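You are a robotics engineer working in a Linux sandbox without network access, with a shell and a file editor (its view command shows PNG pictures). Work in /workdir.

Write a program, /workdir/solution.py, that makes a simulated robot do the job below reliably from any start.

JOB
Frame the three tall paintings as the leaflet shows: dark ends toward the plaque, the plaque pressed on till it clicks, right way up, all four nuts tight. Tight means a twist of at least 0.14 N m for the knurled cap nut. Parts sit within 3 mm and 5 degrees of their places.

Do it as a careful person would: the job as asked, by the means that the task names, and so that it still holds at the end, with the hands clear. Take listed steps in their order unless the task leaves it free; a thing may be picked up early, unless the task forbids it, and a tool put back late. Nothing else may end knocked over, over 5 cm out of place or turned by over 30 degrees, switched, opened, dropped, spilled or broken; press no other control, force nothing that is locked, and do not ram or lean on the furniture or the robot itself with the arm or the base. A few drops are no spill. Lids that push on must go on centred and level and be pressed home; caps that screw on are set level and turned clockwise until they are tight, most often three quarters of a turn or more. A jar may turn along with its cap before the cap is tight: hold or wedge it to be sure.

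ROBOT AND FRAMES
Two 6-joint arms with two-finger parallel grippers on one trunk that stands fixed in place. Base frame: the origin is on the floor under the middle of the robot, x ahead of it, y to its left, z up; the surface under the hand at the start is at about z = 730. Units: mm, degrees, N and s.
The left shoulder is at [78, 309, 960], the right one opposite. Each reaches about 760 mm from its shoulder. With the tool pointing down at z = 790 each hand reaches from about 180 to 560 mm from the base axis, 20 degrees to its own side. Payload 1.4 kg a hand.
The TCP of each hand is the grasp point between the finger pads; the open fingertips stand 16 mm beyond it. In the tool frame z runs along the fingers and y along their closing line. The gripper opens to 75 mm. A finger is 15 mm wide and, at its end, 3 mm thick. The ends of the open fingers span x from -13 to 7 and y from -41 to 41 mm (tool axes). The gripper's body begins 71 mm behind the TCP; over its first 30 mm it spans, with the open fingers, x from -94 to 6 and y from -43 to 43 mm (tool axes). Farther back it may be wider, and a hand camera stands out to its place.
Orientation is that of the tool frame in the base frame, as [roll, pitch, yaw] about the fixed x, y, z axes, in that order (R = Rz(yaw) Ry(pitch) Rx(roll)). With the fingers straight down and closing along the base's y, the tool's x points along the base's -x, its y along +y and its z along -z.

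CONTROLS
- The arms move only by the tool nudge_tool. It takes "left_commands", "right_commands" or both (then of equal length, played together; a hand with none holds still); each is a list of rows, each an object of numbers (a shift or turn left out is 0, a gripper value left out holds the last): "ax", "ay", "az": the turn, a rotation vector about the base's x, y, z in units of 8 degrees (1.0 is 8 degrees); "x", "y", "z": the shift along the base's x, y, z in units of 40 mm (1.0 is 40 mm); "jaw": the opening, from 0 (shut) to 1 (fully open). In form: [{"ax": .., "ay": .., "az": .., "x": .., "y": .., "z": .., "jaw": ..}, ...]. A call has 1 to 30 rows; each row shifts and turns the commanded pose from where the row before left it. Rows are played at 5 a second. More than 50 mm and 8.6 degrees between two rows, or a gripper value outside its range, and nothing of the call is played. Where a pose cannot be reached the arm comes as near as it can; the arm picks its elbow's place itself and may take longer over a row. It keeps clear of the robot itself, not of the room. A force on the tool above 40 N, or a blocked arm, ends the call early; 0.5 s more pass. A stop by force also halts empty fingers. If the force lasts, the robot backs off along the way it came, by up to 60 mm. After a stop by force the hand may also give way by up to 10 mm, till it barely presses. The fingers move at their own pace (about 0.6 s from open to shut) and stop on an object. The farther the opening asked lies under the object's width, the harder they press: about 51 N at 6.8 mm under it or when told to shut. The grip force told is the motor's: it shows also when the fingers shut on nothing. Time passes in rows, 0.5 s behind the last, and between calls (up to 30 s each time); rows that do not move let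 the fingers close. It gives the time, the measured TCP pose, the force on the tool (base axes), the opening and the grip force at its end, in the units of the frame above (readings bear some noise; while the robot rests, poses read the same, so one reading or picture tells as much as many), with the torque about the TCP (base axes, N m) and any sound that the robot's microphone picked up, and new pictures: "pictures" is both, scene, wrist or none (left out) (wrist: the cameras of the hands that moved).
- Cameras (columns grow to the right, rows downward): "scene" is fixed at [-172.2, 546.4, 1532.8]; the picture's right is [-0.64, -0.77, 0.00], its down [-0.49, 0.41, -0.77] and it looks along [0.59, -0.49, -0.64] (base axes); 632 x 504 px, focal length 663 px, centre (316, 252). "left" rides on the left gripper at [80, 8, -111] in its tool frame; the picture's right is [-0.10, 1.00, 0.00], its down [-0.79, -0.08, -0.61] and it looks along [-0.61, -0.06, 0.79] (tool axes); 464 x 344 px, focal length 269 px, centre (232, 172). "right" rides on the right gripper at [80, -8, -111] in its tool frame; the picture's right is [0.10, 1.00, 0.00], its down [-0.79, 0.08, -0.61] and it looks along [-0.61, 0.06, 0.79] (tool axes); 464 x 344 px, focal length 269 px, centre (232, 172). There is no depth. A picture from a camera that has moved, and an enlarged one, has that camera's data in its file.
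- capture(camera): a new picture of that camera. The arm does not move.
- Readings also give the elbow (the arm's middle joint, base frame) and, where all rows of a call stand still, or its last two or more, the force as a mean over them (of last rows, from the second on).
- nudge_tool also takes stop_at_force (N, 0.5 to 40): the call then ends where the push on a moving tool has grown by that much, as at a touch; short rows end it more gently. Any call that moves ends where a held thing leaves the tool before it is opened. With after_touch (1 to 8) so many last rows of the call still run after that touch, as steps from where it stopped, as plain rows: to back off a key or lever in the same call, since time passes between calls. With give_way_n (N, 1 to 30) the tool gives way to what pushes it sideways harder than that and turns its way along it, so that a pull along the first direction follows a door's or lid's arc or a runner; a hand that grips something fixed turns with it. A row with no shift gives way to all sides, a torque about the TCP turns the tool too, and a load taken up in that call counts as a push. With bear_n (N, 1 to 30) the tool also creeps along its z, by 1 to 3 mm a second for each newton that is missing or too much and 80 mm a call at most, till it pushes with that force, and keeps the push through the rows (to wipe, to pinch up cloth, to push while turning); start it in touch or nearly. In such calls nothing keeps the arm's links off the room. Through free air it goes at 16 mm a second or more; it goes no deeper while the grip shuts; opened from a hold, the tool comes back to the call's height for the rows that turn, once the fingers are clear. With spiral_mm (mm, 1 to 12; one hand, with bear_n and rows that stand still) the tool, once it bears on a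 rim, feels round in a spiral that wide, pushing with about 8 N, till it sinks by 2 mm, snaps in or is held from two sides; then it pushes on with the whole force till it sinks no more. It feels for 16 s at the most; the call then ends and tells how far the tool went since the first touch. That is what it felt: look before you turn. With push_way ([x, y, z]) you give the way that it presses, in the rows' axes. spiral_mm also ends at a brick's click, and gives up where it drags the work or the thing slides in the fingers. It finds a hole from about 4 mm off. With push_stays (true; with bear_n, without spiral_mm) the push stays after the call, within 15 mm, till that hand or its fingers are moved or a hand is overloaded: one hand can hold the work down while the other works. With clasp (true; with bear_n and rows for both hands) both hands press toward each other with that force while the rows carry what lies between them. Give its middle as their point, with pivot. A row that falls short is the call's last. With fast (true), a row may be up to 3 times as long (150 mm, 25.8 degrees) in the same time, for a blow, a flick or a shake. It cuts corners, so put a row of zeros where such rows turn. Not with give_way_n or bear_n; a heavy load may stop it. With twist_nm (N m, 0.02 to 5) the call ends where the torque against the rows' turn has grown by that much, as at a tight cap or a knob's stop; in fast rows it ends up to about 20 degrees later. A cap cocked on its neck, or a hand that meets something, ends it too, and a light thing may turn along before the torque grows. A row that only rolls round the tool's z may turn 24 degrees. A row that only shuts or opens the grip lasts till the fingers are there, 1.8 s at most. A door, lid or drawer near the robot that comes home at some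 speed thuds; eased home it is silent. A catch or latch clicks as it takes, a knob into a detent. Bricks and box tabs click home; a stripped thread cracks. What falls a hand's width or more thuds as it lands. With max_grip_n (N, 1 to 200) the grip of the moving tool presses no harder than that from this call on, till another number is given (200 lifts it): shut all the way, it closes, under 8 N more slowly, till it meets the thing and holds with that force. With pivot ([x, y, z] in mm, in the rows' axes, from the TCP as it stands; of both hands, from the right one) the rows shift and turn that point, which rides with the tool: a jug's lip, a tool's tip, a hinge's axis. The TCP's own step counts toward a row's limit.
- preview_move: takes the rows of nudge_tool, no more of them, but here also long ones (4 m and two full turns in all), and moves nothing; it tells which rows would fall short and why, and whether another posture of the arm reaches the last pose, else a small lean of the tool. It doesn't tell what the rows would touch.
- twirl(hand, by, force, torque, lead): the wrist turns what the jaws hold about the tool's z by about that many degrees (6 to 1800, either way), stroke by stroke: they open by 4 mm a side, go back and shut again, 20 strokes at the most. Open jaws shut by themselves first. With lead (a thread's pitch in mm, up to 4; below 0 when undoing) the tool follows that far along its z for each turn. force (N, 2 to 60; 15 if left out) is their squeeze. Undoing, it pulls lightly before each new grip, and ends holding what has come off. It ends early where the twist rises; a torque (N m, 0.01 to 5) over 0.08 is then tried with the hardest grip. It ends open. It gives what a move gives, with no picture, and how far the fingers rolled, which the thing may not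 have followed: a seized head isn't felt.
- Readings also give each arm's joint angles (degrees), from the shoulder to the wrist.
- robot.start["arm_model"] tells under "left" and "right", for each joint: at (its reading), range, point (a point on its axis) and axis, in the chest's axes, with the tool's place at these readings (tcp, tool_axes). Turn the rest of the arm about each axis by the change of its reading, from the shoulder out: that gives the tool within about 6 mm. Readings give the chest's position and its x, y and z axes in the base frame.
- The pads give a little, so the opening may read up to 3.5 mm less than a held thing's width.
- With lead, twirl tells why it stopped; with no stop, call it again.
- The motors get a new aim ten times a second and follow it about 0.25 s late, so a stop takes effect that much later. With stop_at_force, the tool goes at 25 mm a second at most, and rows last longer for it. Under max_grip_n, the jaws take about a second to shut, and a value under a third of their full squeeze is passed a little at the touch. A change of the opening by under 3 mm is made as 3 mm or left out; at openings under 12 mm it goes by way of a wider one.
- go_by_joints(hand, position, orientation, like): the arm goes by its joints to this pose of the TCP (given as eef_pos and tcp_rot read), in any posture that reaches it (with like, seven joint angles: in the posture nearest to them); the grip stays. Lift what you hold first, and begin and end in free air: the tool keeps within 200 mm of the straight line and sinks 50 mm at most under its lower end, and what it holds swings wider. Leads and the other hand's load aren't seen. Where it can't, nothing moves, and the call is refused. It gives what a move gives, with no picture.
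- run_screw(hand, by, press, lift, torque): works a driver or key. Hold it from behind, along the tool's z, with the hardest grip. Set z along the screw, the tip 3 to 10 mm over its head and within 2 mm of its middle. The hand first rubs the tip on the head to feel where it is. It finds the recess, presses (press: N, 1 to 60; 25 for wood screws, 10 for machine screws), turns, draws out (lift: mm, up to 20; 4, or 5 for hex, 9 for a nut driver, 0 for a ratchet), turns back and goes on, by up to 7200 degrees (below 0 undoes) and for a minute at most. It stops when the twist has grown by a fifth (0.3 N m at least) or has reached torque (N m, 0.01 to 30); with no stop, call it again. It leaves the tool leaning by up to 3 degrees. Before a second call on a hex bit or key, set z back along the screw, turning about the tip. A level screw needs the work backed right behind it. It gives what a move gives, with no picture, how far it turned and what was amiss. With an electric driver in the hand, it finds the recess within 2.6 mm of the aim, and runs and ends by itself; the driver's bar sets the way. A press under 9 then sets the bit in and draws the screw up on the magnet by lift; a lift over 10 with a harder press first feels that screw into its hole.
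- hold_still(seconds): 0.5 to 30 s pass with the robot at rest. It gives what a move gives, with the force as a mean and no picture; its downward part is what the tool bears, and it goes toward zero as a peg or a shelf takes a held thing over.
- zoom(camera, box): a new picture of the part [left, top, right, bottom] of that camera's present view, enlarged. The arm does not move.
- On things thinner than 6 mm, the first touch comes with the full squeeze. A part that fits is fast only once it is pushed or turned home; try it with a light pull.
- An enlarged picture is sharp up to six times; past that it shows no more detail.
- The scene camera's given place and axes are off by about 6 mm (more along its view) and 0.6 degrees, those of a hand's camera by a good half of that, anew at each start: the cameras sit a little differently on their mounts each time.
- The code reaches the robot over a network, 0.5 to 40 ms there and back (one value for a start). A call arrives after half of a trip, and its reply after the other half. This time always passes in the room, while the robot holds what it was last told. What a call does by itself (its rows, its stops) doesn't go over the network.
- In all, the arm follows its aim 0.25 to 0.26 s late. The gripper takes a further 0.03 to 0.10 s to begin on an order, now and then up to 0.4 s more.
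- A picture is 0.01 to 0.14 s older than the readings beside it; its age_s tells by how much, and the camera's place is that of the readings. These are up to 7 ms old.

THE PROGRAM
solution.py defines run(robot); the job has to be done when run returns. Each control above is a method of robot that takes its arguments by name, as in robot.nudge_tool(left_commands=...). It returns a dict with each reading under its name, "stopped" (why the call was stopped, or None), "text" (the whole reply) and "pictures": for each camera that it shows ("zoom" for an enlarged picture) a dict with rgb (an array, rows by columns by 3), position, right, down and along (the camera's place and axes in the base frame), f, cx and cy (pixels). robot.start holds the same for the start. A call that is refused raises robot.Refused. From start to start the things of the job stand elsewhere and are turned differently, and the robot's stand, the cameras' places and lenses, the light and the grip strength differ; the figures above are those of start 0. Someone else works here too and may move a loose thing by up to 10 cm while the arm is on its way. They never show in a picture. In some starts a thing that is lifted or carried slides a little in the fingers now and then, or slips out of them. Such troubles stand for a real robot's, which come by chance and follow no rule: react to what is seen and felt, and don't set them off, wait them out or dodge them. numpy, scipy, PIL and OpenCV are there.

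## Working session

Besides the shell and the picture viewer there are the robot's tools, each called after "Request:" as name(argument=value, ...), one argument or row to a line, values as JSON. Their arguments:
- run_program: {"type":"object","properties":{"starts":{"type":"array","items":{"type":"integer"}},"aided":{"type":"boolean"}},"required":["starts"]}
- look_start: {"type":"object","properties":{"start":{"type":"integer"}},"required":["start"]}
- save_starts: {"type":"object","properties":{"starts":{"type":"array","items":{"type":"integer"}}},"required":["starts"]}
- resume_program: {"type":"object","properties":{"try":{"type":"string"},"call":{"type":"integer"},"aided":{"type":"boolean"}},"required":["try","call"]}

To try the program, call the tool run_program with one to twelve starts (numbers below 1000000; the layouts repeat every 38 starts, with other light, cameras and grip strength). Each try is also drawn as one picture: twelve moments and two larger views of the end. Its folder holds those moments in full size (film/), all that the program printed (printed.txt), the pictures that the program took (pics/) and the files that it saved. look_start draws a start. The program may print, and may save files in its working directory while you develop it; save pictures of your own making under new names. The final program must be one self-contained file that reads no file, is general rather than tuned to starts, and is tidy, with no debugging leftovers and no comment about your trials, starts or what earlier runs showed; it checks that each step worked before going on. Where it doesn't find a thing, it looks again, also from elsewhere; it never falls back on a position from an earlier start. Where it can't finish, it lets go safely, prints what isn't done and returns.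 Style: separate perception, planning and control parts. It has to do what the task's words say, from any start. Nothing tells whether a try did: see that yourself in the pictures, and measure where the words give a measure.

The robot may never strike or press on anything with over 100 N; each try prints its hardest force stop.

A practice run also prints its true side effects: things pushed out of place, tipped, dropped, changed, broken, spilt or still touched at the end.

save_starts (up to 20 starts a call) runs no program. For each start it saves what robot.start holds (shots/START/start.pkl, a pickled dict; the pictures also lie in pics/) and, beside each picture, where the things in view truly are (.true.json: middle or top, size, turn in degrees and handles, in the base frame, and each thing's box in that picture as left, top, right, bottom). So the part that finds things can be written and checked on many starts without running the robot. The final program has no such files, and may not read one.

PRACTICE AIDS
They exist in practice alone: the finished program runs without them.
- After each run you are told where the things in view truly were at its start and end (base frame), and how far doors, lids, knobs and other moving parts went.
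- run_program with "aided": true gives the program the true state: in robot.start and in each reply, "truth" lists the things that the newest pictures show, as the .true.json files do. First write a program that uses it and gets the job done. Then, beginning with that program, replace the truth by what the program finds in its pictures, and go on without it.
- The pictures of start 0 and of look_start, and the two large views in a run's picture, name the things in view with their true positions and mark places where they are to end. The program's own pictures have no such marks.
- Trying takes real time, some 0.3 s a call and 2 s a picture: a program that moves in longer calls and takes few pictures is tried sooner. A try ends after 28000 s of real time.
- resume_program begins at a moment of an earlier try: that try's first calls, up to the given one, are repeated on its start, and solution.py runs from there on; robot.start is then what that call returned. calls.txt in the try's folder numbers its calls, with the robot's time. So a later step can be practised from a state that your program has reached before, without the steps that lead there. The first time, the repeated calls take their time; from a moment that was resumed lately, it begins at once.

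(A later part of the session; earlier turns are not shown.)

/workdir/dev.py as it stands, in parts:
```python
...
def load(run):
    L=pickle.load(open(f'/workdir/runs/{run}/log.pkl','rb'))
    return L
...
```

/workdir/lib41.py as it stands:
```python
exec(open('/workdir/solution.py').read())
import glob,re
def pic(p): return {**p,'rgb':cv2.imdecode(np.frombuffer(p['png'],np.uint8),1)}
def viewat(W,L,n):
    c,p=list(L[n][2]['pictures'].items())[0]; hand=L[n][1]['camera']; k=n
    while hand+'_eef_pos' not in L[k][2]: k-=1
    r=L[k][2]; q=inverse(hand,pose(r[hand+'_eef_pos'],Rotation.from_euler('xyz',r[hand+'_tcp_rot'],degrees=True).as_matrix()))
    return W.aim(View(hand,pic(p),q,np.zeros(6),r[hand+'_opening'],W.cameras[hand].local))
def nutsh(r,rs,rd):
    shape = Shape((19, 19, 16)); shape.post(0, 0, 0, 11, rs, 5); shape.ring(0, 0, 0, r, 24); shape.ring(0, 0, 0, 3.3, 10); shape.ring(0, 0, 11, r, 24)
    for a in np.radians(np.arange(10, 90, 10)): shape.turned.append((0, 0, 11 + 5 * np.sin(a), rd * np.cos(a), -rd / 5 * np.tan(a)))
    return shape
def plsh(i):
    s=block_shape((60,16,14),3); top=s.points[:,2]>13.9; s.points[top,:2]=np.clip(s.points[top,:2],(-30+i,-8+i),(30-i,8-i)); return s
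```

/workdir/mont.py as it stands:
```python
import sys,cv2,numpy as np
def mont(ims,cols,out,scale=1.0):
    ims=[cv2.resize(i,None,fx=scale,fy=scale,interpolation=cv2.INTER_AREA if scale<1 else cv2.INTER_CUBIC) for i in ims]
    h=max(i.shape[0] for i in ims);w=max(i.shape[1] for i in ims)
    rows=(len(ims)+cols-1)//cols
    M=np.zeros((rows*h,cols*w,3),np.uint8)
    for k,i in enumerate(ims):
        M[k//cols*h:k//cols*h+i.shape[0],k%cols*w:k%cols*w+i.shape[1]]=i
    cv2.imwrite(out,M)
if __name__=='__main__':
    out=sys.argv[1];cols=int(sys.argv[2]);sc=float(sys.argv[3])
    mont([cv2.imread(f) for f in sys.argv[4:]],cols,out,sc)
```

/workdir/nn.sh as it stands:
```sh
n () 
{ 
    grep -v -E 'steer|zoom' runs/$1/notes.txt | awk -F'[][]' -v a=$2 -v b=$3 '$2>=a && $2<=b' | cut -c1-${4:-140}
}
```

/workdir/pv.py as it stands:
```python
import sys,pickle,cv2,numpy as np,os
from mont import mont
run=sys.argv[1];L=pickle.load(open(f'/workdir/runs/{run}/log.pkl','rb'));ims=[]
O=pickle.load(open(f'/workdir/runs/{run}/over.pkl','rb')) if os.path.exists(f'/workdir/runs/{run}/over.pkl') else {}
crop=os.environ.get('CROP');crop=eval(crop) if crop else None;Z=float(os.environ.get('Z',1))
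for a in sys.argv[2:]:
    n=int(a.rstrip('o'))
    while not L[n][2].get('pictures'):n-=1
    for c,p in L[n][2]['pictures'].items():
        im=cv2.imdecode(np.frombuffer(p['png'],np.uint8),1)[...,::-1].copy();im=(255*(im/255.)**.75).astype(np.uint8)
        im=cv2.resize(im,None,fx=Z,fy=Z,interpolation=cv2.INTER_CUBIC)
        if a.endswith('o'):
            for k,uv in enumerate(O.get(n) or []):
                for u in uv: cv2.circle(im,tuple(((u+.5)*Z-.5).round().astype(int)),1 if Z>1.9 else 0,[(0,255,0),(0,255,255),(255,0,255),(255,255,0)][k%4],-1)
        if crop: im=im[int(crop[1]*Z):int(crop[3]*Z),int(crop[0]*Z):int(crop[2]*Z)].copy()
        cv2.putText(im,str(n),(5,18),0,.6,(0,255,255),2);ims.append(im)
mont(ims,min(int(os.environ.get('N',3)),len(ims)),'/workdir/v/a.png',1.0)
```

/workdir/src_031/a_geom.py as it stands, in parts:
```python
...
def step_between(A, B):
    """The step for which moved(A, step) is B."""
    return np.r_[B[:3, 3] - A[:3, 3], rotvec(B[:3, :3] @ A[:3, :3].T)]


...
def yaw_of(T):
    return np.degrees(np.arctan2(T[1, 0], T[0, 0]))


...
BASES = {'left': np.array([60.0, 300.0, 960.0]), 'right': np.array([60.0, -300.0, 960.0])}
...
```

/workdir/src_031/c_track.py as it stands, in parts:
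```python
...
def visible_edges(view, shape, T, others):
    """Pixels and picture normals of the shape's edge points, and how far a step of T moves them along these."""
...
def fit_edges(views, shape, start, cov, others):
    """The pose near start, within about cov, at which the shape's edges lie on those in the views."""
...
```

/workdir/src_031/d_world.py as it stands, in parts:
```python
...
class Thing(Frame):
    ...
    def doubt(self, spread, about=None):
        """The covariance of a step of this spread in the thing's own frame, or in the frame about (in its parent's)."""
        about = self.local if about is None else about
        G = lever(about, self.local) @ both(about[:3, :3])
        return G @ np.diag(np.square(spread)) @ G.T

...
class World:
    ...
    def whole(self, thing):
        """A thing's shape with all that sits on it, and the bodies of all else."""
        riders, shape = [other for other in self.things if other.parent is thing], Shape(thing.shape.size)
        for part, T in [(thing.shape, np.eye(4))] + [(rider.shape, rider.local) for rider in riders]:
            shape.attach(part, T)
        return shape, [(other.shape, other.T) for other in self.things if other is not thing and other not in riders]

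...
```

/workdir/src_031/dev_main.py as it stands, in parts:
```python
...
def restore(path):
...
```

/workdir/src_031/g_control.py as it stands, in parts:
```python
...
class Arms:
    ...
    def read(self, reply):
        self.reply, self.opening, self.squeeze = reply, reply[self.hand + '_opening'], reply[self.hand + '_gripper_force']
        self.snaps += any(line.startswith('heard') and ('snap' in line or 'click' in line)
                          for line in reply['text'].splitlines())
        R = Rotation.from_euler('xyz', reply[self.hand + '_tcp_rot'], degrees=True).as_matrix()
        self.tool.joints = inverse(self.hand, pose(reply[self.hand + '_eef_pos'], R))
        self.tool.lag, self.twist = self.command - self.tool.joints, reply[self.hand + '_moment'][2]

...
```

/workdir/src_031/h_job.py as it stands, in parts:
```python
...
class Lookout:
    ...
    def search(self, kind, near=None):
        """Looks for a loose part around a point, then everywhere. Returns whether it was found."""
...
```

```bash
cd /workdir; sed -n 60,146p src/a_geom.py; cat > an74.py <<'E'
import sys
exec(open('/workdir/lib41.py').read())
note=lambda *a:None
run='031_start56'
L=pickle.load(open(f'runs/{run}/log.pkl','rb'))
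job=restore(f'runs/{run}/ck_522.pkl');W=job.world
print(W.tools['right'].errors.round(2))
for n in (522,526,530,534,538,542,546,550):
    r=L[n-1][2]; v=viewat(W,L,n)
    b=W.board; shape,others=W.whole(b)
    fit=fit_edges([v],shape,b.T,b.doubt((6,6,4,1,1,1.5)),others)
    print(n,r['right_joint angles'],v.joints.round(1),round(fit.match,2),fit.count,step_between(b.T,fit.T))
E
python3 an74.py;  N=3 Z=1.3 python3 pv.py 031_start56 526o 530o 534o 538o 542o 546o
```

```text
def moved(T, step):
    """T shifted by step[:3] and turned about its own origin by step[3:], in the outer axes."""
    return pose(T[:3, 3] + step[:3], rot(step[3:]) @ T[:3, :3])


def step_between(A, B):
    """The step for which moved(A, step) is B."""
    return np.r_[B[:3, 3] - A[:3, 3], rotvec(B[:3, :3] @ A[:3, :3].T)]


def shifted(T, shift):
    return pose(T[:3, 3] + shift, T[:3, :3])


def raised(T, height):
    return shifted(T, EZ * height)


def swung(T, centre, turn):
    """T turned about the upright line through centre."""
    return pose(centre, rot(EZ * turn)) @ shifted(T, -centre)


def yaw_of(T):
    return np.degrees(np.arctan2(T[1, 0], T[0, 0]))


def tilt_of(T):
    return np.degrees(np.arccos(np.clip(T[2, 2], -1, 1)))


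# ======================================================================
# Arm kinematics. Joint 1 and joint 6 count anticlockwise seen from above for both arms.
# ======================================================================

BASES = {'left': np.array([60.0, 300.0, 960.0]), 'right': np.array([60.0, -300.0, 960.0])}
SHOULDER_OUT, UPPER_ARM, WRIST_DROP = 20.0, 264.0, 74.0
FOREARM, FOREARM_BEND = np.hypot(245.0, 60.0), np.degrees(np.arctan2(60.0, 245.0))
WRIST_IN_TOOL = np.array([-44.0, 0.0, -166.3])
TOOL_DOWN = np.diag([-1.0, 1.0, -1.0])
JOINT_LOW = np.array([-100.0, -40.0, 22.0, -84.0, -80.0, -115.0])
JOINT_HIGH = np.array([100.0, 110.0, 170.0, 84.0, 80.0, 115.0])


def joint_axes(hand, q):
    """A point on each joint's axis, the axes, and the TCP's orientation."""
    upper, fore, last = np.radians([q[1], q[1] + q[2] - FOREARM_BEND, q[1] + q[2] + q[3]])
    links = [(0, 0, 0), (SHOULDER_OUT, 0, 0)]
    links += [(length * np.sin(a), 0, length * np.cos(a))
              for length, a in ((UPPER_ARM, upper), (FOREARM, fore), (WRIST_DROP, last))]
    swing = rot(EZ * q[0])
    pitched = swing @ rot(EY * (q[1] + q[2] + q[3] - 180))
    rolled = pitched @ rot(EX * q[4])
    points = BASES[hand] + np.cumsum(links + [(0, 0, 0)], axis=0) @ swing.T
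    axes = np.array([EZ, swing[:, 1], swing[:, 1], swing[:, 1], pitched[:, 0], rolled[:, 2]])
    return points, axes, rolled @ rot(EZ * q[5]) @ TOOL_DOWN


def forward(hand, q):
    """Pose of the TCP at the joint angles q."""
    points, _, R = joint_axes(hand, q)
    return pose(points[5] - R @ WRIST_IN_TOOL, R)


def inverse(hand, T):
    """Joint angles for the TCP pose T (elbow up); beyond the arm's length, those of the stretched arm."""
    w = apply(T, WRIST_IN_TOOL) - BASES[hand]
    swing = np.degrees(np.arctan2(w[1], w[0]))
    M = rot(EZ * -swing) @ T[:3, :3] @ TOOL_DOWN
    side = np.degrees(np.arcsin(np.clip(-M[1, 2], -1, 1)))
    last = np.degrees(np.arctan2(M[0, 2], M[2, 2])) + 180
    spin = np.degrees(np.arctan2(M[1, 0], M[1, 1]))
    r = np.hypot(w[0], w[1]) - SHOULDER_OUT - WRIST_DROP * np.sin(np.radians(last))
    z = w[2] - WRIST_DROP * np.cos(np.radians(last))
    c = np.clip((r * r + z * z - UPPER_ARM ** 2 - FOREARM ** 2) / (2 * UPPER_ARM * FOREARM), -1, 0.9925)
    bend = np.arccos(c)
    upper = np.degrees(np.arctan2(r, z) - np.arctan2(FOREARM * np.sin(bend), UPPER_ARM + FOREARM * c))
    elbow = np.degrees(bend) + FOREARM_BEND
    return np.array([swing, upper, elbow, last - upper - elbow, side, spin])


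def jacobian(hand, q):
    """The TCP's step for one degree of each joint, in columns."""
    points, axes, R = joint_axes(hand, q)
    return np.c_[np.radians(np.cross(axes, points[5] - R @ WRIST_IN_TOOL - points)), axes].T
[[-1.74  1.35 -0.35  5.99 -1.14  0.12]
 [ 0.    0.12 -0.28  0.77  0.09  0.  ]
 [-0.48 -0.1  -0.01 -0.01 -0.22 -0.13]
 [ 0.05  0.02 -0.02 -0.09  0.02  0.02]]
522 [38.7, 58.5, 0.0, 55.2, 64.1, 93.1, -52.1] [38.7 58.6 55.  64.2 -3.1 52.1] 0.76 560 [ 0.84 -3.03 -0.14 -0.36  0.06 -0.28]
526 [11.7, 69.5, 0.0, 34.8, 72.1, 88.5, -1.4] [11.7 69.2 35.3 71.8  1.5  1.4] 0.83 156 [ 7.89 -2.44  3.94  0.11  0.52 -0.02]
530 [4.6, 69.0, 0.0, 31.5, 70.9, 87.4, -68.3] [ 4.6 68.9 31.6 70.7  2.6 68.3] 0.76 169 [14.9  -3.58  4.48  0.28  0.16 -0.13]
534 [13.4, 53.7, 0.0, 64.3, 33.1, 94.1, 13.6] [ 13.4  53.8  64.3  33.1  -4.  -13.6] 0.74 55 [ 1.47  0.57 -0.02 -0.28  0.01  0.21]
538 [37.9, 34.5, 0.0, 95.7, 43.0, 87.8, -2.0] [37.9 34.5 95.8 42.9  2.2  2. ] 0.74 523 [-1.37  1.17  1.92 -0.23 -0.06  0.2 ]
542 [11.0, 50.5, 0.0, 68.1, 54.7, 88.4, -2.3] [11.  50.6 68.  54.7  1.6  2.3] 0.89 186 [ 0.19 -3.85  0.82  0.21  0.19 -0.04]
546 [4.4, 64.6, 0.0, 41.2, 68.3, 87.5, -68.5] [ 4.4 64.8 40.9 68.4  2.5 68.6] 0.73 188 [ 5.98 -4.91  1.93  0.13  0.06 -0.13]
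550 [13.6, 50.6, 0.0, 70.1, 30.1, 93.8, 13.3] [ 13.6  50.6  70.1  30.2  -3.8 -13.3] 0.77 61 [ 1.29  0.35  0.04 -0.4  -0.12  0.16]
```

View /workdir/v/a.png

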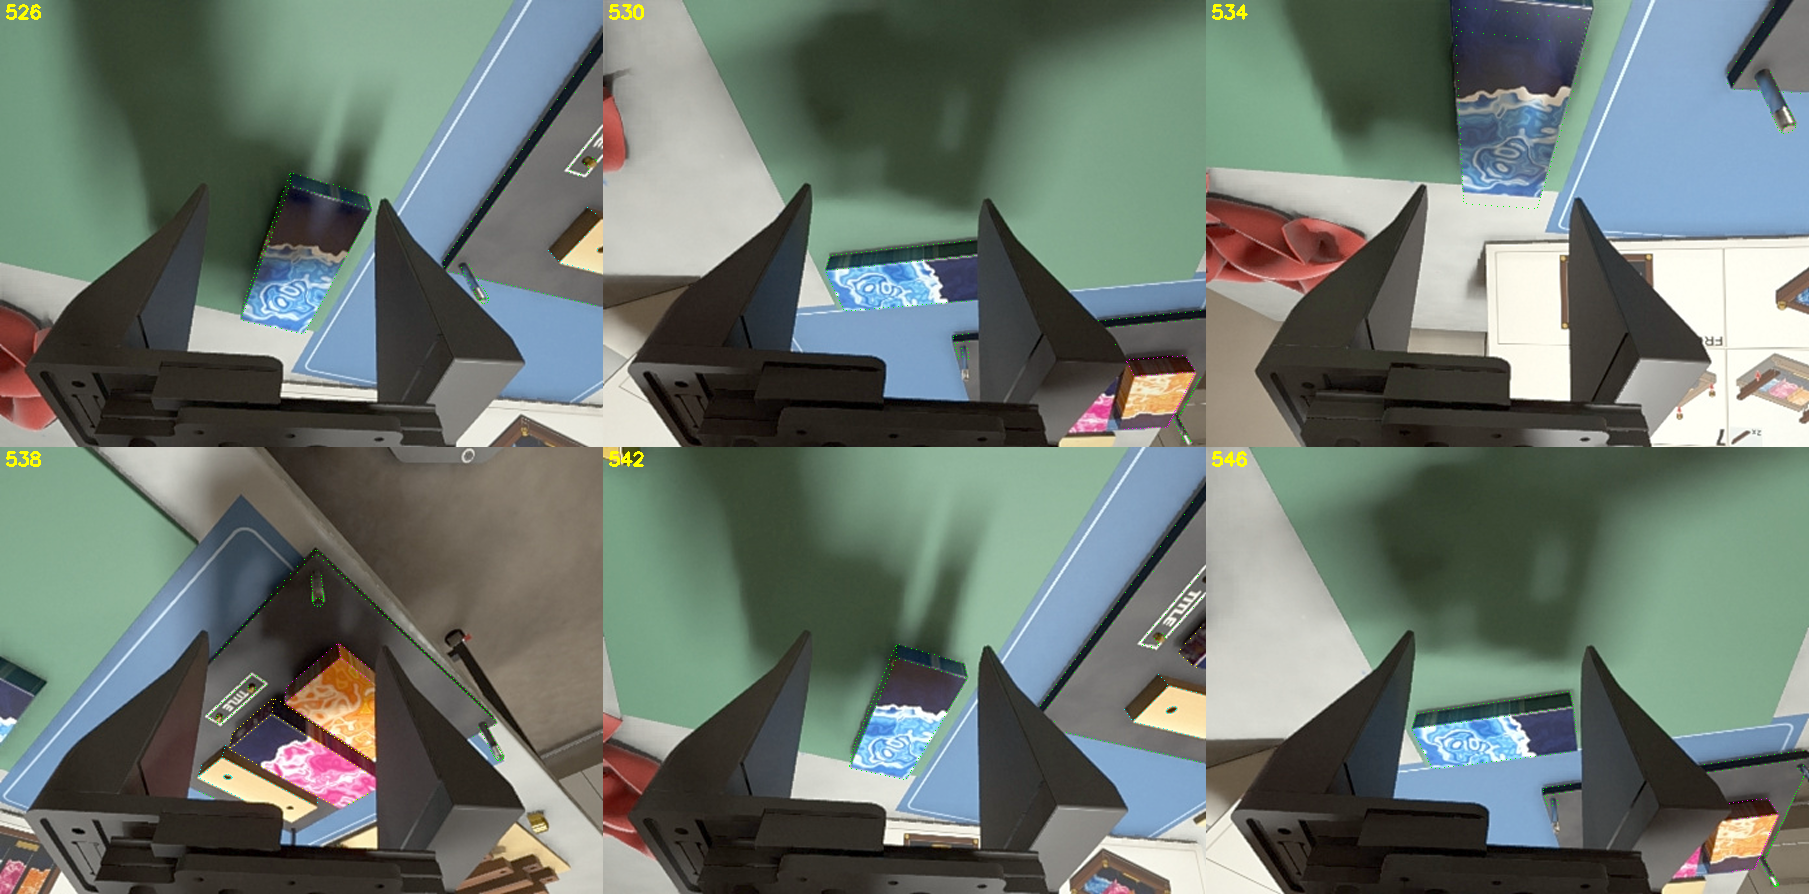

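```bash
cd /workdir; cat > an75.py <<'E'
import sys
exec(open('/workdir/lib41.py').read())
note=lambda *a:None
for d in sorted(glob.glob('runs/03[01]_start*')):
    L=pickle.load(open(d+'/log.pkl','rb'))
    cks=sorted(int(re.search(r'ck_(\d+)',f).group(1)) for f in glob.glob(d+'/ck_*'))[1:]
    out=[];cur=None
    for n in sorted(L):
        if L[n][0]!='capture' or n<=cks[0] or L[n-1][0]!='hold_still': continue
        h=L[n][1]['camera'];r=L[n-1][2]
        if r[h+'_joint angles'][3]>46: continue
        ck=max(c for c in cks if c<n)
        if cur!=ck: job=restore(f'{d}/ck_{ck}.pkl');cur=ck
        W=job.world;v=viewat(W,L,n);b=W.board; shape,others=W.whole(b)
        fit=fit_edges([v],shape,b.T,b.doubt((6,6,4,1,1,1.5)),others)
        if fit.match>0.6 and fit.count>80:
            s=step_between(b.T,fit.T);a=np.radians(v.joints[0])
            out.append(f'{h[0]}{n}:j3={v.joints[2]:.0f},j4={v.joints[3]:.0f}:{s[0]*np.cos(a)+s[1]*np.sin(a):.1f}')
    print(d[5:],{h[0]:W.tools[h].errors[0,1:4].round(1).tolist() for h in BASES} if cur else '',' '.join(out[:14]))
E
timeout 550 python3 an75.py
```

```text
030_start0  
030_start14 {'l': [1.0, 0.6, 1.1], 'r': [0.2, 0.6, -1.9]} r339:j3=39,j4=55:-0.0 r377:j3=37,j4=75:0.9 r402:j3=26,j4=68:-0.1 r465:j3=42,j4=47:-0.8 r503:j3=46,j4=70:0.0 r527:j3=45,j4=52:-0.2 r545:j3=36,j4=77:0.4 r630:j3=38,j4=71:-0.1 l924:j3=35,j4=74:-0.9 l929:j3=38,j4=69:-1.0 l934:j3=33,j4=68:-1.6
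030_start17 {'l': [0.5, -0.4, 2.1], 'r': [1.3, -0.0, 0.0]} r186:j3=45,j4=72:2.7 r212:j3=42,j4=68:-0.1 r391:j3=38,j4=74:-0.1 r459:j3=31,j4=76:0.8 r1083:j3=44,j4=76:0.0 r1111:j3=46,j4=73:0.6 r1135:j3=46,j4=72:0.1 r1203:j3=43,j4=76:0.2
030_start19 {'l': [1.5, -0.4, 2.8], 'r': [0.5, 0.1, 2.6]} r641:j3=43,j4=67:0.2 r853:j3=39,j4=72:0.8 l924:j3=44,j4=53:-2.2 l1094:j3=46,j4=51:-1.9 l1281:j3=46,j4=50:1.5
030_start2 {'l': [0.1, 0.3, 0.1], 'r': [0.8, 0.4, 0.0]} r231:j3=45,j4=67:-0.2 r291:j3=27,j4=70:-0.2 r309:j3=32,j4=80:0.0 r552:j3=37,j4=64:-0.1 r602:j3=42,j4=55:-0.7 r660:j3=35,j4=76:0.3 l1792:j3=40,j4=74:-0.3 l2130:j3=29,j4=75:2.2
030_start32 {'l': [0.5, 0.4, -0.7], 'r': [0.2, 0.4, 0.9]} r174:j3=44,j4=73:0.6 r332:j3=44,j4=61:-0.4 l1412:j3=43,j4=50:-2.7 r1534:j3=38,j4=71:-0.2 r1550:j3=41,j4=68:0.5 r1575:j3=41,j4=68:0.3 r1589:j3=40,j4=68:0.3 r1603:j3=42,j4=67:0.3 r1615:j3=41,j4=67:0.5 r1631:j3=40,j4=68:0.0 r1643:j3=41,j4=68:0.4 r1800:j3=37,j4=76:-3.5 r1848:j3=45,j4=69:-4.1 r1871:j3=43,j4=70:-4.6
030_start5 {'l': [0.1, 0.2, -4.3], 'r': [0.8, 0.5, -1.1]} r313:j3=42,j4=77:-1.1 r547:j3=44,j4=73:-0.9 l633:j3=34,j4=63:-0.3 l733:j3=34,j4=65:6.1 l1308:j3=40,j4=74:0.6 l1327:j3=40,j4=75:0.8 l1332:j3=45,j4=77:0.7 l1348:j3=40,j4=71:-0.9 l1357:j3=36,j4=76:1.8 l1489:j3=46,j4=58:1.7 l1517:j3=45,j4=59:9.0 l1550:j3=39,j4=76:14.8 l1574:j3=35,j4=78:14.6 r2358:j3=46,j4=72:-1.2
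030_start9  
031_start38 {'l': [1.1, 0.0, -0.7], 'r': [0.6, 0.6, -0.7]} r756:j3=31,j4=71:-0.3 l873:j3=38,j4=80:-2.1 r1151:j3=44,j4=76:-0.4
031_start39 {'l': [0.4, 0.0, 0.8], 'r': [0.7, 0.0, -1.4]} r241:j3=46,j4=63:-0.9 l649:j3=45,j4=69:0.8 l1679:j3=45,j4=49:-2.0
031_start42 {'l': [1.0, -0.1, 2.7], 'r': [0.0, -0.0, 1.9]} r690:j3=37,j4=77:0.2
031_start45 {'l': [0.1, 0.3, 0.5], 'r': [0.4, 0.4, -1.7]} r795:j3=43,j4=70:-0.2 l902:j3=42,j4=76:-1.8 l1555:j3=26,j4=73:-2.5 l1571:j3=32,j4=68:-2.8 l1587:j3=32,j4=68:-3.1 l1603:j3=34,j4=67:-3.3 l1619:j3=35,j4=67:-3.1 l1632:j3=35,j4=66:-3.1 l1645:j3=34,j4=67:-3.3 l1657:j3=35,j4=66:-3.1 l1673:j3=35,j4=66:-2.9 l1687:j3=35,j4=66:-2.7 l1700:j3=35,j4=66:-2.8 l1712:j3=33,j4=67:-2.4
031_start47 {'l': [0.4, 0.1, -0.1], 'r': [0.9, 0.1, 0.8]} r1243:j3=42,j4=72:0.2 r1248:j3=33,j4=73:-0.4 r1336:j3=21,j4=80:1.8 r1352:j3=27,j4=76:0.1 r1368:j3=29,j4=74:-1.2 r1384:j3=28,j4=75:-1.4 r1400:j3=30,j4=74:-1.6 r1416:j3=31,j4=73:-2.2 r1430:j3=31,j4=73:-2.1 r1445:j3=33,j4=72:-2.3 r1461:j3=34,j4=71:-2.3 r1476:j3=31,j4=73:-1.7 r1490:j3=33,j4=72:-1.7 r1506:j3=32,j4=72:-1.6
031_start48 {'l': [0.6, -1.5, -3.2], 'r': [1.0, -0.4, 1.2]} 
031_start52 {'l': [0.5, 0.5, 1.8], 'r': [0.5, 0.6, -2.1]} r400:j3=39,j4=79:-0.8 l640:j3=34,j4=73:0.2 r906:j3=45,j4=68:0.7 r1051:j3=44,j4=61:0.0 r1107:j3=45,j4=75:-0.7 l1643:j3=38,j4=67:0.5 l1659:j3=41,j4=64:-0.5 l1674:j3=40,j4=64:-0.7 l1687:j3=41,j4=64:-1.0 l1702:j3=41,j4=64:-0.8 l1718:j3=41,j4=64:-0.8 l1732:j3=41,j4=64:-0.8 l1744:j3=40,j4=65:-0.8 l1758:j3=41,j4=63:-1.0
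031_start56 {'l': [-0.1, 0.0, -3.2], 'r': [1.2, -0.2, 6.4]} r307:j3=39,j4=57:4.7 r379:j3=35,j4=69:8.7 r526:j3=35,j4=72:7.2 r530:j3=32,j4=71:14.6 r546:j3=41,j4=68:5.6 l742:j3=37,j4=75:-0.8 l878:j3=42,j4=75:0.1 l1097:j3=45,j4=58:3.8 l1110:j3=43,j4=59:3.2 l1122:j3=43,j4=59:3.4 l1137:j3=45,j4=58:2.3 l1151:j3=45,j4=58:2.7 l1164:j3=45,j4=58:2.3 l1239:j3=46,j4=58:2.5
031_start65 {'l': [1.2, -0.3, 0.3], 'r': [0.6, 0.5, -2.1]} l929:j3=40,j4=75:-0.3 l1263:j3=45,j4=71:-0.8 r1273:j3=44,j4=50:0.1
031_start67  
031_start72 {'l': [0.7, -0.0, 2.0], 'r': [0.2, 0.1, -1.3]} l586:j3=37,j4=63:0.2 l650:j3=43,j4=68:1.9 l968:j3=34,j4=79:-0.2 l1556:j3=31,j4=75:2.8 l1618:j3=33,j4=69:0.6 l1631:j3=36,j4=66:-0.2 l1647:j3=38,j4=65:-0.4 l1660:j3=38,j4=65:-0.6 l1676:j3=39,j4=64:-0.6 l1690:j3=39,j4=64:-0.7 l1705:j3=39,j4=64:-0.5 l1719:j3=39,j4=64:-0.2 l1734:j3=38,j4=64:-0.5 l1748:j3=40,j4=64:-0.8
031_start73 {'l': [0.6, -0.4, -3.9], 'r': [0.4, 0.1, -1.9]} r1041:j3=45,j4=80:-0.7 l1334:j3=44,j4=76:3.7
```

```bash
cd /workdir; source nn.sh; n 031_start67 520 650 170 | grep -v -E 'ground' | head -60; N=3 Z=1.2 python3 pv.py 031_start67 537o 546o 552o 557o 570o 571o 576o 581o 586o
```

```text
[525] seated? 0.69 [ 0.59 -0.69 -0.78  0.04 -0.07 -0.04]
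[525] CHECKPOINT blue painting t 657.5 cpu 45.3
[530] examine plaque [ 357.76 -355.28  745.39] 0.62 1 0.62 0.65 13.11 [ 360.52 -355.62  740.82]
[530] reads 0.14
[535] reads 0.14
[540] reads 0.69
[540] ===== plaque right True 1.13 74.0 -8 [388.19  68.03 740.26] 0.03
[545]    jumped plaque 0.52 0.63 [-4.75  1.   -1.03 -0.8  -0.35 -5.51]
[545] follow 0.6 [-4.61  1.5  -0.15 -0.6  -0.26 -5.84]
[548] follow 0.55 [-4.85  1.08 -0.25 -0.78 -0.45 -6.38]
[551] follow 0.55 [-4.94  0.87 -0.43 -0.89 -0.61 -6.58]
[558] follow 0.54 [-4.92  0.73 -0.61 -0.96 -0.79 -6.76]
[560] grip -60.0
[562] SETBACK the fingers missed the plaque
[584] examine plaque [ 357.3  -354.62  746.77] 12.46 3 0.09 0.35 1.02 [ 353.82 -362.32  738.77]
[584] reads 0.0
[589] reads 0.0
[594] reads 0.0
[599] reads 0.0
[605] SETBACK the plaque's title can't be read
[624] examine plaque [ 353.39 -362.38  745.39] 0.62 3 0.34 0.37 1.1 [ 349.47 -361.57  738.86]
[624] reads 0.0
[629] reads 0.0
[634] reads 0.0
[639] reads 0.0
[645] SETBACK the plaque's title can't be read
```

View /workdir/v/a.png

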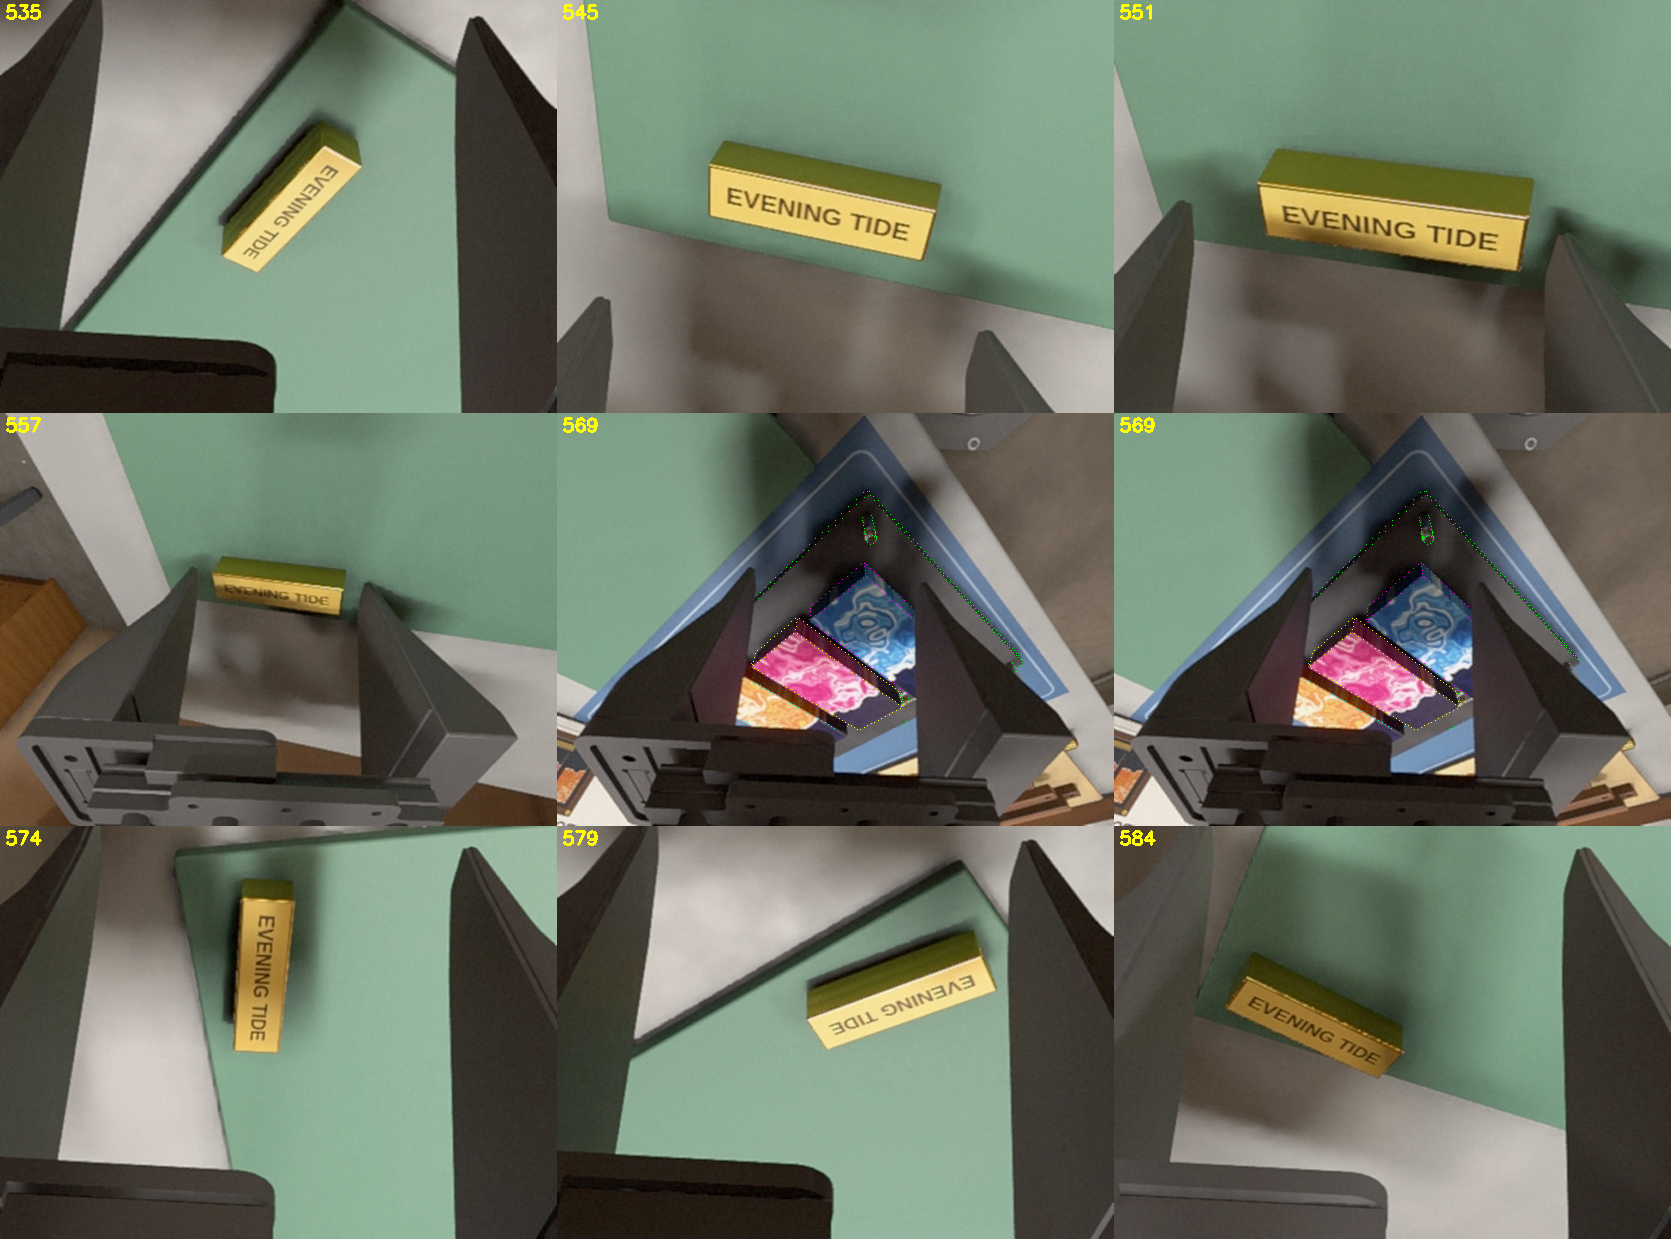

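```bash
cd /workdir; cat truth.py | head -30; ls shots | tr '\n' ' '; cat > an76.py <<'E'
import sys
exec(open('/workdir/lib41.py').read())
note=lambda *a:None
from mont import mont
run=sys.argv[1]
L=pickle.load(open(f'runs/{run}/log.pkl','rb'))
job=restore(f'runs/{run}/ck_{sys.argv[2]}.pkl');W=job.world
t=[t for t in W.things if t.kind==sys.argv[3]][0]; print(t.middle,yaw_of(t.T))
ims=[]
for n in map(int,sys.argv[4:]):
    v=viewat(W,L,n); im=np.uint8(np.clip(v.rgb,0,255)).copy()
    for u in visible_edges(v,t.shape,t.T,[])[0]: cv2.circle(im,tuple(u.round().astype(int)),1,(255,0,255),-1)
    cv2.putText(im,str(n),(5,18),0,.6,(0,255,255),2);ims.append(im)
mont(ims,3,'/workdir/v/a.png',1.0)
E
python3 an76.py 031_start67 525 plaque 530 535 540 545 551 558 574 579 584; grep -A12 -i plaque shots/29/pics/*right*.true.json | head -30
```

```text
import json,glob
def truth(s):
    out={}
    for c in ('scene','left','right'):
        for t in json.load(open(f'/workdir/shots/{s}/pics/000_{c}.true.json'))['things']:
            out[(t['name'],tuple(t['centre']))]=t
    return list(out.values())
0 1 10 11 12 13 14 15 16 17 18 19 2 20 21 22 23 24 25 26 27 28 29 3 30 31 32 33 34 35 36 37 4 5 6 7 8 9 [ 357.76 -355.31  745.4 ] 0.17634485174885153
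{"time_s": 0.0, "things": [{"name": "frame back board", "centre": [392.0, 3.0, 752.0], "size": [238.0, 198.0, 44.0], "yaw": -170.0, "tilt": 0, "foot_top_z": [730.0, 774.0], "box": [183, 0, 384, 198]}, {"name": "mounting cleat", "centre": [352.0, -168.0, 745.0], "size": [36.0, 106.0, 14.0], "yaw": -90.0, "tilt": 0, "foot_top_z": [738.0, 752.0], "box": [110, 18, 163, 119]}, {"name": "tall orange painting", "centre": [500.0, -260.0, 746.0], "size": [50.0, 120.0, 16.0], "yaw": -90.0, "tilt": 0, "foot_top_z": [738.0, 754.0], "box": [59, 135, 113, 192]}, {"name": "mounting cleat", "centre": [352.0, -234.0, 745.0], "size": [36.0, 106.0, 14.0], "yaw": -90.0, "tilt": 0, "foot_top_z": [738.0, 752.0], "box": [41, 15, 110, 117]}, {"name": "tall pink painting", "centre": [485.0, -360.0, 746.0], "size": [50.0, 120.0, 16.0], "yaw": -78.0, "tilt": 0, "foot_top_z": [738.0, 754.0], "box": [0, 122, 62, 200]}, {"name": "mounting cleat", "centre": [352.0, -300.0, 745.0], "size": [36.0, 106.0, 14.0], "yaw": -90.0, "tilt": 0, "foot_top_z": [738.0, 752.0], "box": [0, 13, 56, 116]}, {"name": "tall blue painting", "centre": [500.0, -178.0, 746.0], "size": [50.0, 120.0, 16.0], "yaw": -90.0, "tilt": 0, "foot_top_z": [738.0, 754.0], "box": [124, 137, 173, 207]}, {"name": "long frame rail", "centre": [356.0, 442.0, 747.0], "size": [238.0, 18.0, 24.0], "yaw": 172.0, "tilt": 16, "foot_top_z": [730.0, 765.0]}, {"name": "short frame rail", "centre": [427.0, 309.0, 750.0], "size": [198.0, 18.0, 24.0], "yaw": -2.0, "tilt": 0, "foot_top_z": [738.0, 762.0], "box": [460, 178, 464, 199]}, {"name": "long frame rail", "centre": [429.0, 357.0, 750.0], "size": [238.0, 18.0, 24.0], "yaw": -2.0, "tilt": 0, "foot_top_z": [738.0, 762.0]}, {"name": "short frame rail", "centre": [434.0, 250.0, 750.0], "size": [198.0, 18.0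, 24.0], "yaw": 170.0, "tilt": 0, "foot_top_z": [738.0, 762.0], "box": [412, 126, 464, 203]}, {"name": "title plaque", "centre": [352.0, -358.0, 745.0], "size": [60.0, 16.0, 14.0], "yaw": 0.0, "tilt": 0, "foot_top_z": [738.0, 752.0]}, {"name": "knurled cap nut", "centre": [279.0, 245.0, 739.0], "size": [19.0, 19.0, 16.0], "yaw": -99.0, "tilt": 90, "foot_top_z": [726.0, 751.0]}, {"name": "knurled cap nut", "centre": [397.0, 205.0, 746.0], "size": [19.0, 19.0, 16.0], "yaw": -92.0, "tilt": 0, "foot_top_z": [738.0, 754.0], "box": [432, 109, 453, 126]}, {"name": "knurled cap nut", "centre": [451.0, 203.0, 746.0], "size": [19.0, 19.0, 16.0], "yaw": -92.0, "tilt": 0, "foot_top_z": [738.0, 754.0], "box": [411, 144, 431, 160]}, {"name": "knurled cap nut", "centre": [505.0, 202.0, 746.0], "size": [19.0, 19.0, 16.0], "yaw": -92.0, "tilt": 0, "foot_top_z": [738.0, 754.0], "box": [395, 174, 412, 188]}]}
```

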